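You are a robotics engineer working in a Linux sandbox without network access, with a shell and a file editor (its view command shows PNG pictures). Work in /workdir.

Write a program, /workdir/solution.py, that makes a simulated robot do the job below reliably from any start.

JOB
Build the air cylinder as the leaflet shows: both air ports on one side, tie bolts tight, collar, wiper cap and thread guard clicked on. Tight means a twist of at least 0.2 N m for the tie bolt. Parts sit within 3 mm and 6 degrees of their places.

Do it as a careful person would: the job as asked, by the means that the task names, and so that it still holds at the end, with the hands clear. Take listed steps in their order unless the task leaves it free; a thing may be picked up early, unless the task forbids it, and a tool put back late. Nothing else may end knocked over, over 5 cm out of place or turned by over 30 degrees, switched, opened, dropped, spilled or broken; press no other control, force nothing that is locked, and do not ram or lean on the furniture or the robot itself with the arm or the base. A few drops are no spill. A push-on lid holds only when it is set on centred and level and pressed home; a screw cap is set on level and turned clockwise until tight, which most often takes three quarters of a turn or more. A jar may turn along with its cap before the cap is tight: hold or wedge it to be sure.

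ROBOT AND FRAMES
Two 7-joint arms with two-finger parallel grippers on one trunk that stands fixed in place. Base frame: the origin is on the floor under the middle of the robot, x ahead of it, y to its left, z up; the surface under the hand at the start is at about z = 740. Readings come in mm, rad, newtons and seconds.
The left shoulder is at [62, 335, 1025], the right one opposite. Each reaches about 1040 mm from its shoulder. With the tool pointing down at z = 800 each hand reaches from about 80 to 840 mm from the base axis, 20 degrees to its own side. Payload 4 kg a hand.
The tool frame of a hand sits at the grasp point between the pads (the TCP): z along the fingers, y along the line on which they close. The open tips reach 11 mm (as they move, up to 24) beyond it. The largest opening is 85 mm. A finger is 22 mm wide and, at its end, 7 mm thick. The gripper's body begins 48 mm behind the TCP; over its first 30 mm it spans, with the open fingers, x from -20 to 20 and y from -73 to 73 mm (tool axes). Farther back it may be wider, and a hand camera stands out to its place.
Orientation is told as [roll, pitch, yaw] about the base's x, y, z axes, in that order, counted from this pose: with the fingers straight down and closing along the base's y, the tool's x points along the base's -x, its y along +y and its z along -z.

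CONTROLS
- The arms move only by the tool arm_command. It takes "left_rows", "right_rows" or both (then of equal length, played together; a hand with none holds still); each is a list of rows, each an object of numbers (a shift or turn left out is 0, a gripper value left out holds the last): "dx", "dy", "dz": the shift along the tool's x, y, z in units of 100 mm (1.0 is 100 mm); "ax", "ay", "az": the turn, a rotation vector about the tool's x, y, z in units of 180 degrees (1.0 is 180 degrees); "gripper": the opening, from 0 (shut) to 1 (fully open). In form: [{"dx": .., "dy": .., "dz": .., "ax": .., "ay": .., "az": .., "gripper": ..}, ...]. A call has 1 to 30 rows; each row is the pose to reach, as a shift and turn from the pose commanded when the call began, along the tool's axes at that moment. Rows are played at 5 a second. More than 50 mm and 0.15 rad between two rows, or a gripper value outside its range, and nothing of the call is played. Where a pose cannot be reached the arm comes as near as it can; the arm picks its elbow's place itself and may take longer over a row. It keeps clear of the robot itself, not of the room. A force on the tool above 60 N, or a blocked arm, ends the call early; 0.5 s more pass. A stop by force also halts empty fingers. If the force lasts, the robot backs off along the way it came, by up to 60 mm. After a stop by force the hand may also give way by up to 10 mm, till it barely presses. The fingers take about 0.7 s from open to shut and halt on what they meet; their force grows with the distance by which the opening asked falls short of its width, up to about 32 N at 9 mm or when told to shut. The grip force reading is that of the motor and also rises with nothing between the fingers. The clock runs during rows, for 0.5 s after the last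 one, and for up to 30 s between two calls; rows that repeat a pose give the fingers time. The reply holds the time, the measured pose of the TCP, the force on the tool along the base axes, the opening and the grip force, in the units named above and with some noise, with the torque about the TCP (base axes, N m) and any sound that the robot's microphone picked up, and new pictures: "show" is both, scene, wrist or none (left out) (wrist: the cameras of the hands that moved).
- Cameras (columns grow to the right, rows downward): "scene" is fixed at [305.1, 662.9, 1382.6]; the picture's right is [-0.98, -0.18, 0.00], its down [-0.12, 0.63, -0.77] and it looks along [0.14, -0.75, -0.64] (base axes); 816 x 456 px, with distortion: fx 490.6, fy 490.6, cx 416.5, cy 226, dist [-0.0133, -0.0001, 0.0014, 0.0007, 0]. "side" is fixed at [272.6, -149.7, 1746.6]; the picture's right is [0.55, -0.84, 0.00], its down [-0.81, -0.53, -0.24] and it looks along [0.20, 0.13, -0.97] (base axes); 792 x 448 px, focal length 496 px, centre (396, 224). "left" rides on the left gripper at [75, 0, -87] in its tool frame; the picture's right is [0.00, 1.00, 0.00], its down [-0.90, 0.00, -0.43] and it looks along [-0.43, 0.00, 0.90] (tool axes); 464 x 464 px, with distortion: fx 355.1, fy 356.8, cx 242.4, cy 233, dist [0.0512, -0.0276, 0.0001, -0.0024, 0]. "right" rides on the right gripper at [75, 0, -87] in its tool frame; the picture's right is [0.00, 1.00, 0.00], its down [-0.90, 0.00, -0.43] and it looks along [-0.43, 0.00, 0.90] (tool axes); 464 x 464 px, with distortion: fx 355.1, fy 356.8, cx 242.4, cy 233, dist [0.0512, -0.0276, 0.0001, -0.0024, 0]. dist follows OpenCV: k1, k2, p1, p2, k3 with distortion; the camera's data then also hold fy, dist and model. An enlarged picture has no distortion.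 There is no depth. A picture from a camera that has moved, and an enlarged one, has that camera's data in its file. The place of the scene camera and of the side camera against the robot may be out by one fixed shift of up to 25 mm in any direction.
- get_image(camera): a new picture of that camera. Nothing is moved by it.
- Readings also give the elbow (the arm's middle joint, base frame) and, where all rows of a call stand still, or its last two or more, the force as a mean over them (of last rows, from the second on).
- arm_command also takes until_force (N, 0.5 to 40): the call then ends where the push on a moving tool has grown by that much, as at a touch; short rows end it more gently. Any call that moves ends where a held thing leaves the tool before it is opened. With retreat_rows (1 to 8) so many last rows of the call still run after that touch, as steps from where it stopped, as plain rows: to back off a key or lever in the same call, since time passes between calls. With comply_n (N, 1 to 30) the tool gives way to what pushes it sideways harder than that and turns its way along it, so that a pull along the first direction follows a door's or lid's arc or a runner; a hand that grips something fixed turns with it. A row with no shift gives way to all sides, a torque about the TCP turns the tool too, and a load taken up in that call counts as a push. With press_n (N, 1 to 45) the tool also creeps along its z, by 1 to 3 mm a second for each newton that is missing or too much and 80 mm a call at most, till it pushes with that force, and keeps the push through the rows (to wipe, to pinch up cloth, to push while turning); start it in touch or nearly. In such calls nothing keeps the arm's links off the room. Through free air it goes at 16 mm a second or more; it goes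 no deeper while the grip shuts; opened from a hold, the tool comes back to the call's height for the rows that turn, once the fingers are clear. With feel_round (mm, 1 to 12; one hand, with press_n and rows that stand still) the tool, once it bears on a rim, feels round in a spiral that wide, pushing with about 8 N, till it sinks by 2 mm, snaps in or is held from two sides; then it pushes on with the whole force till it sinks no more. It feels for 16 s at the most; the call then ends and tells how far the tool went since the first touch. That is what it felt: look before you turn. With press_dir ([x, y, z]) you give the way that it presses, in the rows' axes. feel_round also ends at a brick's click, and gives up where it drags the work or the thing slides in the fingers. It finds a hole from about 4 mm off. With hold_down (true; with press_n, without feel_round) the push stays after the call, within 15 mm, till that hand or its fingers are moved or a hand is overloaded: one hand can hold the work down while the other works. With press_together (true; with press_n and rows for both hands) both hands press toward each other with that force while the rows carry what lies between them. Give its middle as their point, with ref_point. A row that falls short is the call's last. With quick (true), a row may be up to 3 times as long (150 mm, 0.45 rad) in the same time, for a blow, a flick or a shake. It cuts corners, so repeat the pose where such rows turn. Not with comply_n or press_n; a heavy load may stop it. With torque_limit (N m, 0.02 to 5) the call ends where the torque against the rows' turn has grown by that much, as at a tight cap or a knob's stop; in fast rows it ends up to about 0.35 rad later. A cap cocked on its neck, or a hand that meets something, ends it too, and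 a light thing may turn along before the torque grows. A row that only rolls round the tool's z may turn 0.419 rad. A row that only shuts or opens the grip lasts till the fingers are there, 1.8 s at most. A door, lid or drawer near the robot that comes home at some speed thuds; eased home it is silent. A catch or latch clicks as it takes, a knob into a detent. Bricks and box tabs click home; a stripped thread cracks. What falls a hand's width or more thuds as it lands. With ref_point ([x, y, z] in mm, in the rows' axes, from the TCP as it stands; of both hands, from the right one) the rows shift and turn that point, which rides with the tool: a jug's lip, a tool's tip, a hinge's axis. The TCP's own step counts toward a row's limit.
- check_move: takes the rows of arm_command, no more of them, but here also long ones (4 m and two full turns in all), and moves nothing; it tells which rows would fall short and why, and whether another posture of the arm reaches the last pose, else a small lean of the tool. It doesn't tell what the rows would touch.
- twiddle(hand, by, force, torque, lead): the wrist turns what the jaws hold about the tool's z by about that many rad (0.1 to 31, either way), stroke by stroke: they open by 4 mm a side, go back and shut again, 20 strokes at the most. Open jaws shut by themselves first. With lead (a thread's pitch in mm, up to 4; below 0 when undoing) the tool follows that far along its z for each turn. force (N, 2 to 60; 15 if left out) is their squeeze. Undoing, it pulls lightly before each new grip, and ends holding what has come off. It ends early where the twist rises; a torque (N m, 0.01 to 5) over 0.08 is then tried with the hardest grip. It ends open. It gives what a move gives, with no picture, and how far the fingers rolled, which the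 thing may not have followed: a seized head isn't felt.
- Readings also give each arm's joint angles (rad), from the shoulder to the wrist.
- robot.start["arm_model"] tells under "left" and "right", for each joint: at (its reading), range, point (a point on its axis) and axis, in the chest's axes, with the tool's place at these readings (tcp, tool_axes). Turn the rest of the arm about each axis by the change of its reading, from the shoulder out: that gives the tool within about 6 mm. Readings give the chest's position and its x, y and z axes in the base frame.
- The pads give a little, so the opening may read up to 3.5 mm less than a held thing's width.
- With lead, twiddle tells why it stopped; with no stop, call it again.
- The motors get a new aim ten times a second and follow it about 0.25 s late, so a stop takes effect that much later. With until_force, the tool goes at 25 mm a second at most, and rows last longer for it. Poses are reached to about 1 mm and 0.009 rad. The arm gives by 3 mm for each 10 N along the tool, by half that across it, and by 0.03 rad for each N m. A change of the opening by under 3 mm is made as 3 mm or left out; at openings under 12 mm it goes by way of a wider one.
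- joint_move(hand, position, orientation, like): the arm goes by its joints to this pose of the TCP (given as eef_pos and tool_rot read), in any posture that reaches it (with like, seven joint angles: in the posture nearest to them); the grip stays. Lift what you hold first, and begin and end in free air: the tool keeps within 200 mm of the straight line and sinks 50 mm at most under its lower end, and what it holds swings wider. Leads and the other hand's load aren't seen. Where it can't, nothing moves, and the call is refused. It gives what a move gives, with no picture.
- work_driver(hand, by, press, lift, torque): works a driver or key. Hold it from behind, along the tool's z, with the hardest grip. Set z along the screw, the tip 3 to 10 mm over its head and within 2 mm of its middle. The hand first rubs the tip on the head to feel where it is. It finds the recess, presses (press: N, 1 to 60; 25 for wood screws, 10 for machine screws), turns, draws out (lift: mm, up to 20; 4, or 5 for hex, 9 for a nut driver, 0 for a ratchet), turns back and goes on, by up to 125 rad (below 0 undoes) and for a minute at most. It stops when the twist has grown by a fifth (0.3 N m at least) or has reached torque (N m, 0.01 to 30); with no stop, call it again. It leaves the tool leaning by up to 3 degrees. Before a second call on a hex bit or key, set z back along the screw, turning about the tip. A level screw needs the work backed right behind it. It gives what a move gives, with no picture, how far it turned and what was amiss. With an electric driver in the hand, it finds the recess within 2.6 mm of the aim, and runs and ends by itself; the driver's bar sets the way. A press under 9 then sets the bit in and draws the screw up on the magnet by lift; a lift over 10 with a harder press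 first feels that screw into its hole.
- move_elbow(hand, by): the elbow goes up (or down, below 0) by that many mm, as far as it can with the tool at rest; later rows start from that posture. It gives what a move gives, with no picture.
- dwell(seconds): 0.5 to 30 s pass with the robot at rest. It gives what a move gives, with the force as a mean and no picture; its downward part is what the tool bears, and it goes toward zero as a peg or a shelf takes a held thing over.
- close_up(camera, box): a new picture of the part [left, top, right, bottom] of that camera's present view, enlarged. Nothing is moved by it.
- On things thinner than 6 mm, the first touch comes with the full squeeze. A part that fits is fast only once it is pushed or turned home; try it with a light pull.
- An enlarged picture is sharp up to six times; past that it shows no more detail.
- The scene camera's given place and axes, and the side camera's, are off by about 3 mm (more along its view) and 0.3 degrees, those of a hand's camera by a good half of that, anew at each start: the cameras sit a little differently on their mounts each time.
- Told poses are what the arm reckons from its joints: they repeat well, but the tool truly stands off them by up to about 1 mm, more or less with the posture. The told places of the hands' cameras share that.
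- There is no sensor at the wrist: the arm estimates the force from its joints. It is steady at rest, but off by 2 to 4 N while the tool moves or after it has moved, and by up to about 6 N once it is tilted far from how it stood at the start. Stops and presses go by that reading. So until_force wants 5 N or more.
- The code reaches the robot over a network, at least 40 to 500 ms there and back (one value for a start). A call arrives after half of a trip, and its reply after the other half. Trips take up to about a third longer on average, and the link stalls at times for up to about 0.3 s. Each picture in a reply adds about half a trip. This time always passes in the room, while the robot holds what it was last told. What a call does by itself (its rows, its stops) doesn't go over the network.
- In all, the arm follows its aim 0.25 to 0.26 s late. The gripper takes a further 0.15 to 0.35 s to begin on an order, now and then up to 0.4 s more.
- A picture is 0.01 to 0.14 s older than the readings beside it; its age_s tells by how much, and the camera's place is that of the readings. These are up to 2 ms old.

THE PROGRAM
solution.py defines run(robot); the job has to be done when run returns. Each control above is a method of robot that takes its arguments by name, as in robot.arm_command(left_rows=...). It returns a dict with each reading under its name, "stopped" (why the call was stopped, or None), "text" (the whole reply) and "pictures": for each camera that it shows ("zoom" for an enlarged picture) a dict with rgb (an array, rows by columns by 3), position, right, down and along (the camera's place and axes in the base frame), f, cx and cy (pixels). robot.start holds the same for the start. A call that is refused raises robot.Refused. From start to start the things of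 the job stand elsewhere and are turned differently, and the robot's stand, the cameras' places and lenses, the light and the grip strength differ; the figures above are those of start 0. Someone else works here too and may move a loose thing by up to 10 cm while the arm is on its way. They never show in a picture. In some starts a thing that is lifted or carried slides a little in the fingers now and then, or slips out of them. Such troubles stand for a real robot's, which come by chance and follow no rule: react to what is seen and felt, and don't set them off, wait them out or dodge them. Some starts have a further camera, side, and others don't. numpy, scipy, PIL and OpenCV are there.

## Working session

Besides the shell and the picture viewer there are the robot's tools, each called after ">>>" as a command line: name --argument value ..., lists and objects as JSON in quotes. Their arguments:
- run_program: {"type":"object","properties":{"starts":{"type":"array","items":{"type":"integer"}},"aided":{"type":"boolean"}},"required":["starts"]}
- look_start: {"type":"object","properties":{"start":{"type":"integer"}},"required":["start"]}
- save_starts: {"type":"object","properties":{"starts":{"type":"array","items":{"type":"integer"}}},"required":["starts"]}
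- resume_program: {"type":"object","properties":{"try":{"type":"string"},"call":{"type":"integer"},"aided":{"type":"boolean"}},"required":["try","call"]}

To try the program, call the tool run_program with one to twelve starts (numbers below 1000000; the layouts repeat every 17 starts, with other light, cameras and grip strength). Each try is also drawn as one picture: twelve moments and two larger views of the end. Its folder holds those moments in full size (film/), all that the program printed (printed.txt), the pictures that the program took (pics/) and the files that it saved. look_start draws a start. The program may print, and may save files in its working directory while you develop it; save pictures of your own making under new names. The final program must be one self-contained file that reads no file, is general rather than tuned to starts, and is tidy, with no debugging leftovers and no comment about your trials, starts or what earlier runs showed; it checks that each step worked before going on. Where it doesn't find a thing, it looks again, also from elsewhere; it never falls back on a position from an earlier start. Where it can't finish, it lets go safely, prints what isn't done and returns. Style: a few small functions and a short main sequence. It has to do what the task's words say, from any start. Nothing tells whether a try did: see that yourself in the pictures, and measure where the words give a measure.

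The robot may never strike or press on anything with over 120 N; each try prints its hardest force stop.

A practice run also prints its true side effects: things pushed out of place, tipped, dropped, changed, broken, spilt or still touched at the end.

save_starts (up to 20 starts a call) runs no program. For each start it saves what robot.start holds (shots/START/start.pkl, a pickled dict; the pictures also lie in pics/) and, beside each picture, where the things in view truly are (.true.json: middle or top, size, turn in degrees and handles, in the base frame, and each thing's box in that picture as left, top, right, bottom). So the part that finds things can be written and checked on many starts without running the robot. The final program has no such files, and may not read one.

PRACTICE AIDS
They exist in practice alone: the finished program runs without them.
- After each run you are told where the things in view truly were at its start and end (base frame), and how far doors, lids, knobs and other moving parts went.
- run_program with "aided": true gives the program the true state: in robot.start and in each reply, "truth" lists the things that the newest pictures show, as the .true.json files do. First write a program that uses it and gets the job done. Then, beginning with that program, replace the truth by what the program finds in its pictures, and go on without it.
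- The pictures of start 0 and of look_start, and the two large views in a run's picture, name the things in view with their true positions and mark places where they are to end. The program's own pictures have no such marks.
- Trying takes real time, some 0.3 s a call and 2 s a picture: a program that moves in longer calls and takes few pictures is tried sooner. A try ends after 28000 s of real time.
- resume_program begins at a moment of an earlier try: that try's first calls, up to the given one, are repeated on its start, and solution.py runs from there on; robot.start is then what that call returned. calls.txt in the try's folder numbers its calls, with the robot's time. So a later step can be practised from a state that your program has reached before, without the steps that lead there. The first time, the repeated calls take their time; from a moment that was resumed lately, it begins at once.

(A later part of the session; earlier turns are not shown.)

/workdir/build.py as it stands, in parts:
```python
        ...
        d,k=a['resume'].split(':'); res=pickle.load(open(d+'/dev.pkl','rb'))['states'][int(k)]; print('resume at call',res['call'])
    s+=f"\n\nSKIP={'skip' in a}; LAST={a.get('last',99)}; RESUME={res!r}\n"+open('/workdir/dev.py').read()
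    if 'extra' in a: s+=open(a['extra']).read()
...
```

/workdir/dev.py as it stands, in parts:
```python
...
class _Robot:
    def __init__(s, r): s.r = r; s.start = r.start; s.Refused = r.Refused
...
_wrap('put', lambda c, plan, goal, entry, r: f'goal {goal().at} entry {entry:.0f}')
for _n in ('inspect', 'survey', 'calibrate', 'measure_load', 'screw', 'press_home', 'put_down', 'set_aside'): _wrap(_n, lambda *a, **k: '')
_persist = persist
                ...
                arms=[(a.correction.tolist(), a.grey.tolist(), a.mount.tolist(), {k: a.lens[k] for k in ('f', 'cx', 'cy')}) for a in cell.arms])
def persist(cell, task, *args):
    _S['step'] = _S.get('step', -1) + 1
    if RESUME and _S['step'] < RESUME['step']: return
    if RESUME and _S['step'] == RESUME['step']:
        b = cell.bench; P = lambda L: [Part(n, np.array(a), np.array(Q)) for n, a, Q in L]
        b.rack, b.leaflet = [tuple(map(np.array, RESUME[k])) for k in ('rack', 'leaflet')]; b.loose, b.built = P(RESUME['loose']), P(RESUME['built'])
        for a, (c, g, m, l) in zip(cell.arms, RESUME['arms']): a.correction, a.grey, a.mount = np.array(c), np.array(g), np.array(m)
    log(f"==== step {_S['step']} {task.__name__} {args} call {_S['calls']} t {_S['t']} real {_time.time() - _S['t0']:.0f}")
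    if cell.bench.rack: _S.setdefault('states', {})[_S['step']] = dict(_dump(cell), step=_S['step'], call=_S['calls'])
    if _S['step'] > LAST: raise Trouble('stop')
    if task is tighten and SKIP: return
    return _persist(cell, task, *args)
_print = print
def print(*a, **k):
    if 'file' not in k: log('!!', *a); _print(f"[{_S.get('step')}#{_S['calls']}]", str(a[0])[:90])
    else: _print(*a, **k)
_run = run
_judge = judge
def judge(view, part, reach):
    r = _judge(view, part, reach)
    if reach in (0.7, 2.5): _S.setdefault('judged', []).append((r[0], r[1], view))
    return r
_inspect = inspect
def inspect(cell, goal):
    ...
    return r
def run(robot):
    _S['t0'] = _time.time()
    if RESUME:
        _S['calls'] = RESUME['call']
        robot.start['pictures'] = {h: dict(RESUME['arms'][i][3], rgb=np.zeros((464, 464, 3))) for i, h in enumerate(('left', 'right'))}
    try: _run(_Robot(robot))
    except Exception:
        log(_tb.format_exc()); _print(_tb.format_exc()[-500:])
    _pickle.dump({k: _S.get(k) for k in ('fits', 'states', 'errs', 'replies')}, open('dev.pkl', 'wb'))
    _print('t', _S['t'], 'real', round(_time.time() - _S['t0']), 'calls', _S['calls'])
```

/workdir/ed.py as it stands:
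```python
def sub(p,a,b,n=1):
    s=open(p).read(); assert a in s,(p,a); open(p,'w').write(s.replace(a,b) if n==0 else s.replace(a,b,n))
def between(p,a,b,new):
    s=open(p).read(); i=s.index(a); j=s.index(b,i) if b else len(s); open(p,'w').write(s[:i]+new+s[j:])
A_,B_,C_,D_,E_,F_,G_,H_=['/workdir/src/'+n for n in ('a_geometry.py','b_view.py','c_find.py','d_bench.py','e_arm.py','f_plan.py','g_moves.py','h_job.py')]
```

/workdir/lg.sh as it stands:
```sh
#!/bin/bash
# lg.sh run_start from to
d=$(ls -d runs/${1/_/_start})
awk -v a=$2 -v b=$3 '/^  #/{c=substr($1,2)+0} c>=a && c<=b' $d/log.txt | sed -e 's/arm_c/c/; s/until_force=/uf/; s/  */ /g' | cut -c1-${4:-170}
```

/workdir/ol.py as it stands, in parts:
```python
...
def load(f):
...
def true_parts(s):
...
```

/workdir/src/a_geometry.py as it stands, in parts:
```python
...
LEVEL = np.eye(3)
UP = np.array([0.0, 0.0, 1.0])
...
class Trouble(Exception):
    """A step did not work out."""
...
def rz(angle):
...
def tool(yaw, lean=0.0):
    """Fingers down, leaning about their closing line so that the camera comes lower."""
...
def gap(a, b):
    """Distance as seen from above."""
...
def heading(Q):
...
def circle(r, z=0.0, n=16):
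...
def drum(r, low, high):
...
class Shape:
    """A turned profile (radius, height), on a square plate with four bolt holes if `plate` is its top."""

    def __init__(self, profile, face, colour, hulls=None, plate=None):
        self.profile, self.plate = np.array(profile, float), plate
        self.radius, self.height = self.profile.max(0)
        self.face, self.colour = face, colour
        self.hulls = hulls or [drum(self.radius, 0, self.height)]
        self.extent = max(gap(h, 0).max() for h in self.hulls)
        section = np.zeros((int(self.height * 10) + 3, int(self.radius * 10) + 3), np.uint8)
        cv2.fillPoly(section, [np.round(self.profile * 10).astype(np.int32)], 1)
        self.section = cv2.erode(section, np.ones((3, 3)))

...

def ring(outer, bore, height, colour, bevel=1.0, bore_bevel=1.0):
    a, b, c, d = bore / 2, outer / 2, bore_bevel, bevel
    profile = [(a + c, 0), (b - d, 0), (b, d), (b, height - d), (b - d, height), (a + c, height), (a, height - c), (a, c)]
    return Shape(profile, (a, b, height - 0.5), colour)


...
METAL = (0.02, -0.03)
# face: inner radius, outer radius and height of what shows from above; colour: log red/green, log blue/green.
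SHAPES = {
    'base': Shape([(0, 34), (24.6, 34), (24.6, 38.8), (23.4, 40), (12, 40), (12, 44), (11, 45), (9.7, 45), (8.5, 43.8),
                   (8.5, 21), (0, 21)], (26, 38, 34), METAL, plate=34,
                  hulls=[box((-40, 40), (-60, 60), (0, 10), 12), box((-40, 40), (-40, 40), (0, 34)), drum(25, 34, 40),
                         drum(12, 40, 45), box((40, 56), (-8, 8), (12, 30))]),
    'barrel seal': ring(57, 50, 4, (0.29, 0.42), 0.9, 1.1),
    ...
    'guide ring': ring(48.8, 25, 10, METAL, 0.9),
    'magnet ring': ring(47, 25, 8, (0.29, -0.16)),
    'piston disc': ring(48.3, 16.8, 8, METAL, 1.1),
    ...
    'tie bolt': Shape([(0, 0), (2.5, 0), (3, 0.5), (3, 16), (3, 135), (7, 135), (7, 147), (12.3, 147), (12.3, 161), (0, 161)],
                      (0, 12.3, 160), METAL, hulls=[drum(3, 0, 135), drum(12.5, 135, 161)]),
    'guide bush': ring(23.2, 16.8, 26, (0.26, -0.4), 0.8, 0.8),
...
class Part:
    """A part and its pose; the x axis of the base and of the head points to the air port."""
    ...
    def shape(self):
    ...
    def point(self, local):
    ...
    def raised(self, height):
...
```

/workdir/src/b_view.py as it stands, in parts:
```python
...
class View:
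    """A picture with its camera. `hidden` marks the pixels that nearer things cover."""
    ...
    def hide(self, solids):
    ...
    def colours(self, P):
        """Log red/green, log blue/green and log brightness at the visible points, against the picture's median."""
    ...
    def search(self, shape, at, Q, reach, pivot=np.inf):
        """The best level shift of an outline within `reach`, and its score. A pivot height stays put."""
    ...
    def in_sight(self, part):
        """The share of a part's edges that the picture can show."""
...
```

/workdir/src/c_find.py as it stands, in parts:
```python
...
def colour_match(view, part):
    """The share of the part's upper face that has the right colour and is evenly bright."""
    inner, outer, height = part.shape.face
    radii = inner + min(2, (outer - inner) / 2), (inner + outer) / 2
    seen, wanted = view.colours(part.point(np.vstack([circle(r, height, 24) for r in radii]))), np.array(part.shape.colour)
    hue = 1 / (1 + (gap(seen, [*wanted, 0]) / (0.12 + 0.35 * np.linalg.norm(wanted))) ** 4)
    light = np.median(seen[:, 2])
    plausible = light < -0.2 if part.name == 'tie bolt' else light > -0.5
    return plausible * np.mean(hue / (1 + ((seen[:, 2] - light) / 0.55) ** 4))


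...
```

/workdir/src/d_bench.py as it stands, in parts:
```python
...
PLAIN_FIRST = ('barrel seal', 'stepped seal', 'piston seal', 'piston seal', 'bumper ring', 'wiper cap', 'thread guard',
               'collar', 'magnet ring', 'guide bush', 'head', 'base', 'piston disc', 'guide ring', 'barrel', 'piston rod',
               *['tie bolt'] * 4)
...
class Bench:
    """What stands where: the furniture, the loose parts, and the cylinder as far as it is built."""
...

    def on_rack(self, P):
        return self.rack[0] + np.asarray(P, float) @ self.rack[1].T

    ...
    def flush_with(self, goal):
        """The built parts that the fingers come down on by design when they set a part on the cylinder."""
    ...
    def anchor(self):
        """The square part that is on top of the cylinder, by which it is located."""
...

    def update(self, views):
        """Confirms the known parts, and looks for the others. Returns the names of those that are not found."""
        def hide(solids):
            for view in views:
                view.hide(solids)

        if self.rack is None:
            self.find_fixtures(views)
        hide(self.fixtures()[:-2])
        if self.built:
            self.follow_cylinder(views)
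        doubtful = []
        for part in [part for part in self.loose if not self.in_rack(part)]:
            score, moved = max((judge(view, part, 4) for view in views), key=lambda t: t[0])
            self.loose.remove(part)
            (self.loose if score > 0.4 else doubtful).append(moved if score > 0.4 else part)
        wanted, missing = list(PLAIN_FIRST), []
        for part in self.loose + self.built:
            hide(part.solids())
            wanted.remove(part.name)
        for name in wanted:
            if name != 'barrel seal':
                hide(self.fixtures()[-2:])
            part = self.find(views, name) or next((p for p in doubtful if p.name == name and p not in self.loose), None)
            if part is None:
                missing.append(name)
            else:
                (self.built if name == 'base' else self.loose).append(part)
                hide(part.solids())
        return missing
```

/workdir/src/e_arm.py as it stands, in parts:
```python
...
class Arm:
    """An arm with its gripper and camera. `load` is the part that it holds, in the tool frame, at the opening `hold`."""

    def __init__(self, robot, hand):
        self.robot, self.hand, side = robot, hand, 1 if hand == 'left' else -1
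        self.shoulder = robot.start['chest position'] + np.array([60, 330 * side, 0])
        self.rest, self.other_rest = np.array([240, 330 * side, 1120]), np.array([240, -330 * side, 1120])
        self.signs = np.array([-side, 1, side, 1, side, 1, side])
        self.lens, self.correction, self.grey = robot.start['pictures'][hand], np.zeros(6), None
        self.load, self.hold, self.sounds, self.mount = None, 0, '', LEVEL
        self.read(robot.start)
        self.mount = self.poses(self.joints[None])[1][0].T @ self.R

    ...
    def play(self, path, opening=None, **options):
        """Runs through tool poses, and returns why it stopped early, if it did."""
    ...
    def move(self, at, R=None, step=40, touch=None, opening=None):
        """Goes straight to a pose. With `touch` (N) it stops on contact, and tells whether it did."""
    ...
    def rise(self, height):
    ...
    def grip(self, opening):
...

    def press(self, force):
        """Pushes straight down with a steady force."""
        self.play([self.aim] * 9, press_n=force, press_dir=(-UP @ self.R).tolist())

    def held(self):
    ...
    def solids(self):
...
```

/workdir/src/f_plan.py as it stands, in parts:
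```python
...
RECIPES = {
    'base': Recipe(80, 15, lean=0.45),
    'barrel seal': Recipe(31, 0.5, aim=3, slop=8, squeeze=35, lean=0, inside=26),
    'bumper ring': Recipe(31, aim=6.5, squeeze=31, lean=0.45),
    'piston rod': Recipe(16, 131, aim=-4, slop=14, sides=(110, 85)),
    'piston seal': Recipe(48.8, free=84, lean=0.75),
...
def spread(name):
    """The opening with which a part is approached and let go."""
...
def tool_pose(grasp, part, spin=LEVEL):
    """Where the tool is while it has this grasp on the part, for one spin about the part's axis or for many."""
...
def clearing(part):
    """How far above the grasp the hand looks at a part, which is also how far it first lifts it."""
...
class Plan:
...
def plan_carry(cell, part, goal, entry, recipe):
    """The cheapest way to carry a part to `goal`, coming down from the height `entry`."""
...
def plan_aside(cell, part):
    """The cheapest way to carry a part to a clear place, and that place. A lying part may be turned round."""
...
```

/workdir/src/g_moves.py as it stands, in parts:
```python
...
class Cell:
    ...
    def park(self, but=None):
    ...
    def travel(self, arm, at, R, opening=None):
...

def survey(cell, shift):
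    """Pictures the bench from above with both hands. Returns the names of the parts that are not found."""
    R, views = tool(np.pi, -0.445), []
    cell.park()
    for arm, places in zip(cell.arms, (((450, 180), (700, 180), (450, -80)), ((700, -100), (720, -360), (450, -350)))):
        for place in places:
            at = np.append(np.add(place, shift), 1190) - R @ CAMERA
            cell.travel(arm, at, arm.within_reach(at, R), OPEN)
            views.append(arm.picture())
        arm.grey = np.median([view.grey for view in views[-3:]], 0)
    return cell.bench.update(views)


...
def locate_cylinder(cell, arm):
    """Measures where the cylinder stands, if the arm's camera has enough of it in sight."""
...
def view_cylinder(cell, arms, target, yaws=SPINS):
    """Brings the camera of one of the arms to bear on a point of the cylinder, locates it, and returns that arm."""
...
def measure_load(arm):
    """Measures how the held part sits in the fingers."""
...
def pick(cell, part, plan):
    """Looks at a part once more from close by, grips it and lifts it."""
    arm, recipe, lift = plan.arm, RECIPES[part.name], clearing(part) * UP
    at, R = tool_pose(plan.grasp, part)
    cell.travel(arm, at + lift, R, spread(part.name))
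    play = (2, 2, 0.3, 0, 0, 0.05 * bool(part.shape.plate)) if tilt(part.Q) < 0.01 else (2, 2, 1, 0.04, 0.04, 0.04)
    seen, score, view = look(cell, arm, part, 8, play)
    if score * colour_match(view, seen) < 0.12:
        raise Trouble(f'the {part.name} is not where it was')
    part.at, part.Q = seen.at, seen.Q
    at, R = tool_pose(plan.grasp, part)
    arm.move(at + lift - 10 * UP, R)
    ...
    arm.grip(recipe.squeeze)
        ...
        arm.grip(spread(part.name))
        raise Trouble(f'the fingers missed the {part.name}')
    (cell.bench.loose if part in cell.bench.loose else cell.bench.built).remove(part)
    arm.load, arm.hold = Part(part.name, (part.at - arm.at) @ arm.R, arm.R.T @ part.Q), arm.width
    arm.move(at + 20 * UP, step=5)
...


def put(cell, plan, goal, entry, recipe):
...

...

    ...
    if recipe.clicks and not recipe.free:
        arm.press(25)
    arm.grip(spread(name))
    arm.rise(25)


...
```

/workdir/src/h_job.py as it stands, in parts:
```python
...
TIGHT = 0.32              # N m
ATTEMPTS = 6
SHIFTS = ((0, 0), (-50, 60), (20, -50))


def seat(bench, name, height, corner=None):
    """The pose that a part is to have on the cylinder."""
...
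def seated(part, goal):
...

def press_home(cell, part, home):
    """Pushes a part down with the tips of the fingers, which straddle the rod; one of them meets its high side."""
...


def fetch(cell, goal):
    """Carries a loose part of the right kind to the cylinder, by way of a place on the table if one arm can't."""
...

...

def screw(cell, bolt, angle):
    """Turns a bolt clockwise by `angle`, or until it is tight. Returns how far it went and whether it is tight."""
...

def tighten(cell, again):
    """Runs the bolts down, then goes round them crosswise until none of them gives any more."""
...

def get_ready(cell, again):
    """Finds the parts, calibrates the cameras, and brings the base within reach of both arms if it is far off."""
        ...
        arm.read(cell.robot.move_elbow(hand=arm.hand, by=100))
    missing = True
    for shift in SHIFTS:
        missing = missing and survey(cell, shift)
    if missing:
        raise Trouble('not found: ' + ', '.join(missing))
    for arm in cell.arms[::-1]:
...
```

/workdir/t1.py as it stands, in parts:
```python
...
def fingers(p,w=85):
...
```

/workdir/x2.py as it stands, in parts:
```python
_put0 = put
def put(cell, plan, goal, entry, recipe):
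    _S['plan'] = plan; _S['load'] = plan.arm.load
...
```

```bash
cd /workdir && cat t1.py lay.py; ls runs/033_start34/pics | head -30; ls runs/026_start21/pics; ls runs/025_start17/pics; ls shots
```

```text
from ol import *
G=src('a','b','c','d'); globals().update(G)
import pickle,sys
def fingers(p,w=85):
    A=np.array([p['right'],p['down'],p['along']]).T; R=A@np.array([[0,1,0],[-.9024,0,-.431],[-.431,0,.9024]]); pos=p['position']-R@[75,0,-87]
    t=np.sqrt(57.15**2-(w/2-5.5)**2)-32.25
    B=[box((-21,21),(-75,75),(-103,-48))]
    for s in(-1,1): B+=[box((-12,12),(s*w/2,s*(w/2+13)),(t-40,t+1)),box((-19,19),(s*w/2,s*(w/2+32)),(-60,t-30))]
    return [pos+b@R.T for b in B]
LOG=[]
def find(self,views,name):
    floors = (TABLE + RAILS, TABLE) if name == 'barrel seal' else (TABLE,)
    found = [c for view in views for floor in floors for c in upright_candidates(view, name, floor, self.area())]
    if name in LONG and max((score for score, _ in found), default=0) < 0.45:
        found += [(score + 0.15, part) for view in views for score, part in fallen_candidates(view, name)]
    score, part = max(found, key=lambda t: t[0], default=(0, None))
    nxt=max([s for s,q in found if gap(q.at,part.at)>25],default=0); LOG.append(f'{name.split()[-1][:3]}{score*100:.0f}/{nxt*100:.0f}')
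    return part if score > 0.4 else None
#Bench.find=find
if __name__=='__main__':
  out={}
  for s,pics in surveys():
    t0=time.time(); B=Bench(); LOG.clear(); miss=B.update([View(p).hide(fingers(p)) for p in pics]); bad=[]
    for n,c,a,t in true_parts(s):
        d=min([(gap(q.point([8 if q.shape.plate else 0,0,q.shape.height/2]),c),k) for k,q in enumerate(B.loose+B.built) if q.name==n],default=(999,0))
        if d[0]>6: bad.append((n,round(d[0])))
    print(s,round(time.time()-t0),' '.join(LOG),miss,bad,flush=True)
    out[s]=(B.rack,B.leaflet,[(q.name,q.at,q.Q) for q in B.loose],[(q.name,q.at,q.Q) for q in B.built])
  pickle.dump(out,open('benches.pkl','wb'))
import json,glob,numpy as np,cv2,pickle
def truth(s):
    T={}
    for f in glob.glob(f'shots/{s}/pics/*.true.json'):
        for t in json.load(open(f))['things']: T[(t['name'],tuple(t['centre']))]=t
    return list(T.values())
if __name__=='__main__':
    ims=[]
    for s in range(17):
        T=truth(s); g=lambda n:[t for t in T if t['name']==n]
        P=np.array(g('barrel seal')[0]['centre'])
        print(s,'P',P,'base',[(t['centre'],t['yaw'],t['foot_top_z'][0]) for t in g('cylinder base')],'leaf',[(np.array(t['centre'])-P,t['size'],t['yaw'],t['foot_top_z']) for t in g('air cylinder leaflet')], len(T))
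        k=0.3; im=np.full((int(800*k),int(1100*k),3),255,np.uint8); uv=lambda x,y:(int((480-y)*k),int((1000-x)*k))
        cv2.rectangle(im,uv(P[0]-315,P[1]+365),uv(P[0]+325,P[1]-440),(200,200,200),1); cv2.rectangle(im,uv(P[0]-25,P[1]+25),uv(P[0]+25,P[1]-345),(0,150,200),1)
        cv2.line(im,uv(P[0]+100,P[1]-110),uv(P[0]+100,P[1]+370),(0,0,0),1)
        for y in (330,-330): cv2.circle(im,uv(60,y),int(570*k),(0,200,0),1); cv2.circle(im,uv(60,y),int(720*k),(200,200,0),1)
        for t in T:
            if 'leaflet' in t['name'] or 'plug' in t['name'] or t['size'][0]>200: continue
            col=(0,0,255) if 'base' in t['name'] else (255,0,0) if 'head' in t['name'] else (255,0,255) if 'rod' in t['name'] or 'cylinder barrel' in t['name'] else (60,60,60)
            cv2.circle(im,uv(*t['centre'][:2]),int(max(t['size'][:2])/2*k),col,1)
        ims.append(im)
    from mont import montage
    montage(ims,'m1.png',4,1,[str(i) for i in range(17)])
000_left.json
000_left.png
000_right.json
000_right.png
000_scene.json
000_scene.png
000_side.json
000_side.png
012_left.json
012_left.png
015_left.json
015_left.png
019_left.json
019_left.png
026_right.json
026_right.png
029_right.json
029_right.png
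033_right.json
033_right.png
040_left.json
040_left.png
043_left.json
043_left.png
047_left.json
047_left.png
054_right.json
054_right.png
057_right.json
057_right.png
000_left.json
000_left.png
000_right.json
000_right.png
000_scene.json
000_scene.png
000_side.json
000_side.png
006_left.json
006_left.png
010_left.json
010_left.png
013_left.json
013_left.png
018_right.json
018_right.png
022_right.json
022_right.png
026_right.json
026_right.png
000_left.json
000_left.png
000_right.json
000_right.png
000_scene.json
000_scene.png
000_side.json
000_side.png
006_left.json
006_left.png
009_left.json
009_left.png
013_left.json
013_left.png
018_right.json
018_right.png
022_right.json
022_right.png
026_right.json
026_right.png
0
1
10
11
12
13
14
15
16
2
3
4
5
6
7
8
9
```

```bash
cd /workdir && cat >> ol.py <<'EOF'
def all_surveys():
    seen=set()
    for d in sorted(glob.glob('runs/0[2-9]*')+glob.glob('runs/[1-9]*')):
        s=int(d.split('start')[1])
        if s<17 or s in seen or int(d[5:8])<25: continue
        fs=sorted([f for f in glob.glob(d+'/pics/*.png') if '/000_' not in f],key=lambda f:int(f.split('/')[-1].split('_')[0]))[:6]
        if len(fs)==6 and not any('zoom' in f or 'scene' in f for f in fs): seen.add(s); yield s,fs
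EOF
cat > t10.py <<'EOF'
from t1 import *
st={}
for s,fs in all_surveys():
    V=[View(p).hide(fingers(p)) for p in map(load,fs)]
    for n,c,a,t in true_parts(s):
        if n in('base','head','tie bolt') or n not in SHAPES or t['tilt']>3: continue
        for v in V:
            p=Part(n,c,LEVEL)
            if v.in_sight(p)<0.9: continue
            at,sc=v.search(p.shape,c,LEVEL,5); p.at=at
            if sc<0.4: continue
            i,o,h=p.shape.face
            st.setdefault(n,[]).append((*np.median(v.colours(p.point(circle((i+o)/2,h,24))),0),sc,colour_match(v,p)))
for n,x in st.items():
    x=np.array(x); print(f'{n:13}',len(x),*[np.percentile(x[:,k],[0,5,50,95,100]) for k in range(5)])
EOF
python3 t10.py
```

```text
barrel seal   42 [0.12 0.24 0.31 0.36 0.37] [0.13 0.42 0.49 0.54 0.56] [-0.    0.01  0.17  0.28  0.5 ] [0.57 0.58 0.65 0.73 0.77] [0.51 0.92 0.97 1.   1.  ]
bumper ring   35 [0.09 0.17 0.37 0.45 0.47] [-1.   -0.92 -0.62 -0.44 -0.38] [0.4  0.42 0.58 0.72 0.82] [0.79 0.82 0.88 0.9  0.9 ] [0.64 0.69 0.97 0.99 1.  ]
piston rod    26 [0.01 0.01 0.03 0.03 0.04] [-0.06 -0.04 -0.03 -0.02 -0.01] [0.21 0.23 0.32 0.51 0.57] [0.49 0.5  0.6  0.69 0.7 ] [0.81 0.85 0.92 0.97 0.98]
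piston seal   69 [-0.47 -0.46 -0.39 -0.26 -0.23] [0.14 0.29 0.37 0.41 0.48] [0.01 0.24 0.41 0.49 0.58] [0.68 0.7  0.75 0.78 0.79] [0.56 0.8  0.97 1.   1.  ]
guide ring    37 [0.01 0.02 0.05 0.09 0.11] [-0.1  -0.09 -0.06 -0.02 -0.01] [0.45 0.53 0.66 0.82 0.83] [0.69 0.87 0.91 0.93 0.93] [0.73 0.82 0.99 1.   1.  ]
magnet ring   37 [0.23 0.24 0.29 0.33 0.33] [-0.19 -0.18 -0.15 -0.11 -0.09] [-0.34 -0.19 -0.01  0.17  0.18] [0.62 0.63 0.71 0.76 0.77] [0.96 0.98 1.   1.   1.  ]
piston disc   37 [0.   0.01 0.03 0.08 0.11] [-0.13 -0.1  -0.03 -0.01 -0.  ] [0.07 0.1  0.55 0.77 0.89] [0.71 0.78 0.9  0.93 0.93] [0.7  0.77 1.   1.   1.  ]
barrel        25 [-0.01 -0.    0.02  0.04  0.06] [-0.07 -0.06 -0.01  0.    0.03] [0.03 0.05 0.37 0.7  0.75] [0.59 0.6  0.73 0.83 0.86] [0.91 0.94 0.99 1.   1.  ]
stepped seal  42 [-0.65 -0.64 -0.6  -0.54 -0.51] [-0.41 -0.4  -0.38 -0.3  -0.29] [-0.15 -0.1   0.25  0.38  0.46] [0.76 0.78 0.81 0.84 0.86] [0.99 0.99 1.   1.   1.  ]
guide bush    39 [0.18 0.23 0.29 0.31 0.32] [-0.47 -0.45 -0.4  -0.33 -0.32] [-0.09  0.12  0.26  0.54  0.72] [0.44 0.67 0.76 0.82 0.87] [0.72 0.95 0.99 1.   1.  ]
```

```bash
cd /workdir && ./lg.sh 033_35 440 448 140; echo; ./lg.sh 033_35 494 503 140; echo; ./lg.sh 032_35 238 247 140; echo;  ./lg.sh 032_35 357 363 140; grep -c ">> pick" runs/03[0-3]*/log.txt; grep -h "slipped" runs/0[23]*/printed.txt | head
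```

```text
 #440 close_up left
 fit magnet ring [344.57 178.6 740.14] moved [ 1.43 -0.29 0.14] rot [ 0. -0. 27.7] score 0.49 col 1.00 vis 1.00
 #441 c l t1138.6 n2 p[349.5, 184.0, 804.6] F[0.0, -0.1, 0.5] w61.2
 #442 c l t1141.8 n12 uf6 p[350.1, 183.0, 765.2] F[0.6, 0.9, 0.6] w61.2
 #443 c l t1143.8 n4 p[350.4, 183.4, 765.1] F[2.5, -0.7, 0.0] w46.4
 #444 c l t1145.7 n6 p[349.9, 183.4, 784.8] F[1.8, 1.3, -2.3] w46.4
 #445 c l t1147.3 n4 p[349.7, 183.6, 814.8] F[1.5, -0.9, -2.2] w46.4
>> put goal [450.19 54.98 813. ] entry 940
 #446 c l t1148.6 n6 p[350.2, 183.9, 910.4] F[2.5, -0.7, -1.7] w19.6 STOP stopped in row 3 (left hand): the held thing left the tool; the co
 #447 c l t1151.1 n4 p[350.1, 183.8, 910.5] F[1.6, -0.7, -1.0] w54.9
!! Trouble: the magnet ring slipped out of the fingers
>> survey 
 #448 c l t1152.6 n3 p[349.9, 184.1, 975.3] F[1.2, -0.1, -1.7] w54.9

 #494 c l t1261.2 n6 p[350.2, 184.0, 784.4] F[0.5, 0.4, -1.3] w46.4
 #495 c l t1262.8 n4 p[350.5, 183.9, 814.6] F[1.5, 0.5, -2.2] w46.4
>> put goal [450.21 54.95 813. ] entry 940
 #496 c l t1264.8 n6 p[350.0, 184.1, 985.0] F[1.4, -0.1, 0.0] w46.0
 #497 joint l t1266.8 n0 p[454.3, 60.1, 984.5] F[-0.6, 1.3, -0.9] w46.0
 #498 c l t1268.0 n2 uf12 p[454.3, 60.9, 977.5] F[0.7, -0.2, -0.9] w46.0
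>> measure_load 
 #499 close_up left
 fit magnet ring [450.77 55.2 952.25] moved [ 0.15 0.28 -0.34] rot [-2.3 1.3 12.7] score 0.45 col 0.00 vis 0.87
!! Trouble: the magnet ring is not seen in the fingers
>> put_down 
 #500 c l t1269.8 n2 p[454.1, 60.8, 984.8] F[1.2, 0.0, -2.0] w46.0
 #501 joint l t1271.8 n0 p[347.7, 184.9, 984.7] F[1.5, 0.3, 0.0] w46.0
 #502 c l t1274.4 n6 uf12 p[348.1, 184.0, 933.2] F[0.6, -0.2, 0.5] w35.2 STOP stopped in row 2 (left hand): the held thing left the tool; th
 #503 c l t1276.8 n4 p[347.9, 184.0, 933.2] F[0.4, -0.2, 0.6] w54.0
!! Trouble: the magnet ring slipped out of the fingers
!! Not done: mount the magnet ring; mount the piston seal; mount the piston disc; mount the collar; mount the barrel; mount the stepped seal

 #238 close_up right
 fit guide ring [ 454.41 -118.87 740.39] moved [0.86 2.09 0.39] rot [ 0. 0. -0.] score 0.68 col 0.90 vis 1.00
 #239 c r t620.6 n2 p[445.6, -113.8, 804.6] F[0.1, -1.2, 0.3] w63.2
 #240 c r t623.8 n12 uf6 p[445.1, -113.5, 765.0] F[0.5, -1.2, 1.3] w63.2
 #241 c r t625.9 n4 p[445.0, -113.5, 765.2] F[0.5, -1.2, 1.4] w48.0
 #242 c r t627.9 n6 p[445.5, -113.8, 784.5] F[-0.5, -1.7, 0.4] w48.0
 #243 c r t629.5 n4 p[444.9, -113.4, 814.5] F[0.1, -1.9, -0.5] w48.0
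>> put goal [450.77 57.66 802. ] entry 940
 #244 c r t631.4 n6 p[445.2, -114.2, 985.2] F[-1.2, -0.8, 0.4] w48.0
 #245 c r t632.9 n3 p[444.8, -114.0, 1025.3] F[-0.5, -0.9, 0.7] w48.0
 #246 joint_move REFUSED it found no way there; nothing moved
!! Trouble: it found no way there; nothing moved
>> put_down 
 #247 joint r t636.5 n0 p[373.8, -179.6, 957.8] F[-0.7, -1.9, 1.1] w26.8 STOP stopped (right hand): the held thing left the tool; the comman

 #357 joint l t894.0 n0 p[430.9, 180.4, 974.7] F[-0.8, 0.1, 0.1] w85.2
 #358 c l t901.4 n6 uf12 p[430.2, 179.9, 814.9] F[0.6, -0.9, 0.4] w61.2
 #359 close_up left
 fit magnet ring [426.93 171.01 739.98] moved [ 1.81 0.11 -0.02] rot [ 0. -0. 0.] score 0.47 col 1.00 vis 1.00
 #360 c l t903.0 n2 p[431.8, 180.3, 804.5] F[-0.5, 0.2, 0.1] w61.2
 #361 c l t906.1 n12 uf6 p[432.1, 180.0, 764.8] F[0.6, -0.8, -0.7] w61.2
 #362 c l t908.3 n4 p[432.2, 180.1, 765.2] F[0.8, -0.8, -0.4] w46.0
 #363 c l t910.0 n6 p[432.5, 180.0, 785.1] F[-0.2, 0.1, -1.1] w35.2 STOP stopped in row 6 (left hand): the held thing left the tool; the com
runs/030_start34/log.txt:3
runs/030_start35/log.txt:5
runs/030_start36/log.txt:8
runs/030_start37/log.txt:2
runs/031_start34/log.txt:0
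runs/032_start34/log.txt:6
runs/032_start35/log.txt:15
runs/032_start36/log.txt:6
runs/032_start37/log.txt:2
runs/033_start34/log.txt:8
runs/033_start35/log.txt:11
runs/033_start36/log.txt:20
runs/033_start37/log.txt:18
[1#65] Trouble: the barrel seal slipped out of the fingers
[5#248] Trouble: the guide ring slipped out of the fingers
[6#364] Trouble: the magnet ring slipped out of the fingers
[11#555] Trouble: the stepped seal slipped out of the fingers
[6#447] Trouble: the magnet ring slipped out of the fingers
[6#503] Trouble: the magnet ring slipped out of the fingers
```

```bash
cd /workdir && cat > /tmp/e2.py <<'EOF'
import sys; sys.path.insert(0,'/workdir')
from ed import *
# brightness band
sub(A_,"def __init__(self, profile, face, colour, hulls=None, plate=None):","def __init__(self, profile, face, colour, hulls=None, plate=None, light=(-0.5, 9)):")
sub(A_,"self.face, self.colour = face, colour","self.face, self.colour, self.light = face, colour, light")
sub(A_,"def ring(outer, bore, height, colour, bevel=1.0, bore_bevel=1.0):","def ring(outer, bore, height, colour, bevel=1.0, bore_bevel=1.0, **looks):")
sub(A_,"return Shape(profile, (a, b, height - 0.5), colour)","return Shape(profile, (a, b, height - 0.5), colour, **looks)")
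sub(A_,"ring(47, 25, 8, (0.29, -0.16))","ring(47, 25, 8, (0.29, -0.16), light=(-0.7, 0.35))")
sub(A_,"hulls=[drum(3, 0, 135), drum(12.5, 135, 161)])","hulls=[drum(3, 0, 135), drum(12.5, 135, 161)], light=(-9, -0.2))")
sub(A_,"colour: log red/green, log blue/green.","colour: log red/green, log blue/green;\n# light: the range of its log brightness against the bench.")
sub(C_,"    plausible = light < -0.2 if part.name == 'tie bolt' else light > -0.5\n    return plausible *","    plausible = part.shape.light[0] < light < part.shape.light[1]\n    return plausible *")
# press with options
sub(E_,"""    def press(self, force):
        \"\"\"Pushes straight down with a steady force.\"\"\"
        self.play([self.aim] * 9, press_n=force, press_dir=(-UP @ self.R).tolist())
""","""    def press(self, force, **options):
        \"\"\"Pushes straight down with a steady force.\"\"\"
        self.play([self.aim] * 9, press_n=force, press_dir=(-UP @ self.R).tolist(), **options)
        self.aim = self.at, self.R
""")
sub(E_,"self.load, self.hold, self.sounds, self.mount = None, 0, '', LEVEL","self.load, self.hold, self.source, self.sounds, self.mount = None, 0, None, '', LEVEL")
sub(E_,"""`load` is the part that it holds, in the tool frame, at the opening `hold`.\"\"\"""","""

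    `load` is the part that it holds, in the tool frame, at the opening `hold`; `source` is that part as it lay.
    \"\"\"""")
sub(E_,"its gripper and camera. \n","its gripper and camera.\n")
sub(G_,"    arm.load, arm.hold = Part(part.name, (part.at - arm.at) @ arm.R, arm.R.T @ part.Q), arm.width","    arm.load, arm.hold, arm.source = Part(part.name, (part.at - arm.at) @ arm.R, arm.R.T @ part.Q), arm.width, part")
between(G_,"def put(cell,",None,'''def lower(arm, height, slop):
    """Lowers the held part to a height, feeling for the hole if it meets a rim. Tells whether it got near enough."""
    for feel in (False, True):
        if feel:
            arm.press(8, feel_round=4)
        arm.move(arm.aim[0] - max(arm.held().at[2] - height, 0) * UP, step=3, touch=6)
        if arm.held().at[2] < height + slop:
            return True
    return False


def put(cell, plan, goal, entry, recipe):
    """Lowers the held part from the height `entry` to the pose that `goal()` gives, and lets go of it."""
    arm, name = plan.arm, plan.arm.load.name

    def pose(height):
        return tool_pose(arm.load, goal().raised(height - goal().at[2]), plan.spin)

    cell.travel(arm, *pose(entry + 12))
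    for _ in range(3):
        measure_load(arm)
        if cell.bench.flush_with(goal()):
            locate_cylinder(cell, arm)
        aim = goal().at[2] + recipe.aim + plan.rise
        arm.move(*pose(max(entry, aim) + 5), step=15)
        if lower(arm, aim, recipe.slop + plan.rise / 2):
            break
        arm.rise(entry + 12 - arm.held().at[2])
    else:
        raise Trouble(f'the {name} does not go in')
    if recipe.clicks and not recipe.free:
        arm.press(25)
    arm.grip(spread(name))
    arm.rise(25)


def set_aside(cell, part, plan, goal):
    """Carries a part to another place on the table."""
    pick(cell, part, plan)
    put(cell, plan, lambda: goal, goal.at[2], replace(RECIPES[part.name], aim=-3, slop=8, free=0, clicks=False))
    cell.bench.add(goal)


def put_back(cell):
    """Returns whatever is held to where it was taken from."""
    for arm in cell.arms:
        if arm.load:
            part = arm.source
            cell.travel(arm, *tool_pose(arm.load, part.raised(clearing(part))))
            lower(arm, part.at[2] - 3, 8)
            arm.grip(spread(part.name))
            cell.bench.add(part)
            arm.rise(25)
''')
sub(D_,"    def on_rack(self, P):","    def add(self, part):\n        (self.built if part.name == 'base' else self.loose).append(part)\n\n    def on_rack(self, P):")
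sub(D_,"(self.built if name == 'base' else self.loose).append(part)","self.add(part)")
between(H_,"def fetch(cell, goal):","def screw(",'''def fetch(cell, goal, astray=None):
    """Carries a loose part to the cylinder, by way of a place on the table if one arm can't.

    `astray` is a part that sits badly on the cylinder, and is to be set on anew.
    """
    bench, name = cell.bench, goal().name
    entry = max(s[:, 2].max() for part in bench.built for s in part.solids())
    if name == 'tie bolt':
        entry = bench.anchor().at[2] + bench.anchor().shape.plate

    def best():
        parts = [astray] if astray else [part for part in bench.loose if part.name == name]
        options = [(plan_carry(cell, part, goal(), entry, RECIPES[name]), part) for part in parts]
        return min(options, key=lambda t: t[0].cost, default=(Plan(np.inf), None))

    plan, part = best()
    if part and not astray and plan.cost > 8:
        detour, spot = plan_aside(cell, part)
        if detour.cost < plan.cost - 6:
            set_aside(cell, part, detour, spot)
            plan, part = best()
    if plan.arm is None:
        raise Trouble(f'no arm can bring the {name} to the cylinder' if part else f'the {name} is not found')
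    if cell.witness is not plan.arm:
        view_cylinder(cell, [plan.arm], bench.anchor().point([0, 0, 40]))
    pick(cell, part, plan)
    put(cell, plan, goal, entry, RECIPES[name])


def mount(cell, attempt, name, height, corner=None):
    """Sets one part in its place and checks that it sits there."""
    def goal():
        return seat(cell.bench, name, height, corner)

    def unclicked():
        return RECIPES[name].clicks and not any('snap' in arm.sounds for arm in cell.arms)

    part = inspect(cell, goal) if attempt else None
    if part is None or attempt % 2 == 0 and not seated(part, goal()):
        for arm in cell.arms:
            arm.sounds = ''
        fetch(cell, goal, part)
        part = inspect(cell, goal)
    if part and (unclicked() or not seated(part, goal())) and name != 'tie bolt':
        press_home(cell, part, goal(), min(25 + 5 * attempt, 40))
        part = inspect(cell, goal)
    if part is None:
        raise Trouble(f'the {name} is not seen on the cylinder')
    if not seated(part, goal()) or unclicked():
        raise Trouble(f'the {name} is not home')
    cell.bench.built.append(Part(name, goal().at, rz(heading(part.Q))))


''')
sub(H_,"def press_home(cell, part, home):","def press_home(cell, part, home, force):")
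sub(H_,"        arm.press(25)\n        arm.rise(15)","        arm.press(force)\n        arm.rise(15)")
sub(H_,"def tighten(cell, again):","def tighten(cell, attempt):")
sub(H_,"def get_ready(cell, again):","def get_ready(cell, attempt):")
sub(H_,"""    missing = True
    for shift in SHIFTS:
        missing = missing and survey(cell, shift)
    if missing:
""","""    missing = survey(cell, attempt)
    if missing:
""")
between(H_,"def persist(","def run(",'''def persist(cell, task, *args):
    """Carries out a task. After a trouble it empties the hand, looks the bench over, and tries again."""
    for attempt in range(ATTEMPTS):
        try:
            put_back(cell)
            if attempt and task is not get_ready:
                survey(cell, attempt - 1)
            return task(cell, attempt, *args)
        except cell.faults as fault:
            print(f'Trouble: {fault}')
    raise Trouble('it went wrong too often')


def leave(cell):
    """Lets go of whatever is held, and takes the hands clear."""
    try:
        put_back(cell)
        cell.park()
    except cell.faults as fault:
        print(f'The hands could not be parked: {fault}')


''')
sub(H_,"ATTEMPTS = 6\nSHIFTS = ((0, 0), (-50, 60), (20, -50))\n","ATTEMPTS = 8\n")
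sub(G_,"""def survey(cell, shift):
    \"\"\"Pictures the bench from above with both hands. Returns the names of the parts that are not found.\"\"\"
    R, views = tool(np.pi, -0.445), []
""","""def survey(cell, count):
    \"\"\"Pictures the bench from above with both hands. Returns the names of the parts that are not found.

    Surveys in a row are made from different places, and every other one trusts nothing that was found before.
    \"\"\"
    R, views, shift = tool(np.pi, -0.445), [], ((0, 0), (-50, 60), (20, -50))[count % 3]
""")
sub(G_,"    return cell.bench.update(views)","    return cell.bench.update(views, afresh=count % 2)")
sub(D_,"def update(self, views):","def update(self, views, afresh):")
sub(D_,"""            (self.loose if score > 0.4 else doubtful).append(moved if score > 0.4 else part)
""","""            if not afresh:
                (self.loose if score > 0.4 else doubtful).append(moved if score > 0.4 else part)
""")
sub(G_,"    (cell.bench.loose if part in cell.bench.loose else cell.bench.built).remove(part)\n","    cell.bench.remove(part)\n")
sub(D_,"    def on_rack(self, P):","    def remove(self, part):\n        self.loose, self.built = ([p for p in parts if p is not part] for parts in (self.loose, self.built))\n\n    def on_rack(self, P):")
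sub('/workdir/dev.py',"'put_down', ","")
sub('/workdir/t1.py',"for p in pics]);","for p in pics],False);")
EOF
python3 /tmp/e2.py && cat > t11.py <<'EOF'
from t1 import *
def one(a):
    s,fs=a; t0=time.time(); B=Bench(); miss=B.update([View(p).hide(fingers(p)) for p in map(load,fs)],False); bad=[]
    for n,c,a,t in true_parts(s):
        if n not in SHAPES: continue
        d=min([(gap(q.point([8 if q.shape.plate else 0,0,q.shape.height/2]),c),k) for k,q in enumerate(B.loose+B.built) if q.name==n],default=(999,0))
        if d[0]>6: bad.append((n,round(d[0])))
    return s,round(time.time()-t0),miss,bad
if __name__=='__main__':
    from multiprocessing import Pool
    L=[x for x in all_surveys() if x[0]>=int((sys.argv+[0])[1])]
    ex=sorted([f for f in glob.glob('runs/033_start34/pics/*.png') if '/000_' not in f])[:18]
    L+=[(34,ex[k:k+6]) for k in (0,6,12)]
    for r in Pool(2).imap(one,L): print(*r,flush=True)
EOF
python3 t11.py
```

```text
17 11 [] []
18 10 [] []
19 10 [] []
20 10 [] []
21 11 [] []
22 9 [] []
23 18 [] []
24 10 [] []
25 10 [] []
27 10 [] []
29 10 [] []
30 10 [] []
32 10 [] []
33 19 [] []
34 11 [] []
35 11 [] []
36 11 [] []
37 11 [] [('head', 7)]
34 11 [] []
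34 18 [] []
34 11 [] []
```

```bash
cd /workdir && python3 - <<'EOF'
from ed import *
sub(H_,"""    def best():
        parts = [astray]""","""    if not astray and sum(part.name == name for part in bench.loose + bench.built) < PLAIN_FIRST.count(name):
        raise Trouble(f'a {name} is not found')

    def best():
        parts = [astray]""")
sub(H_,"plate\n\n    if not astray and sum","plate\n    if not astray and sum")
sub(H_,"""        options = [(plan_carry(cell, part, goal(), entry, RECIPES[name]), part) for part in parts]
        return min(options, key=lambda t: t[0].cost, default=(Plan(np.inf), None))
""","""        return min(((plan_carry(cell, part, goal(), entry, RECIPES[name]), part) for part in parts), key=lambda t: t[0].cost)
""")
sub(H_,"if part and not astray and plan.cost > 8:","if not astray and plan.cost > 8:")
sub(H_,"f'no arm can bring the {name} to the cylinder' if part else f'the {name} is not found')","f'no arm can bring the {name} to the cylinder')")
EOF
python3 build.py skip
```

```text
1531 lines
```

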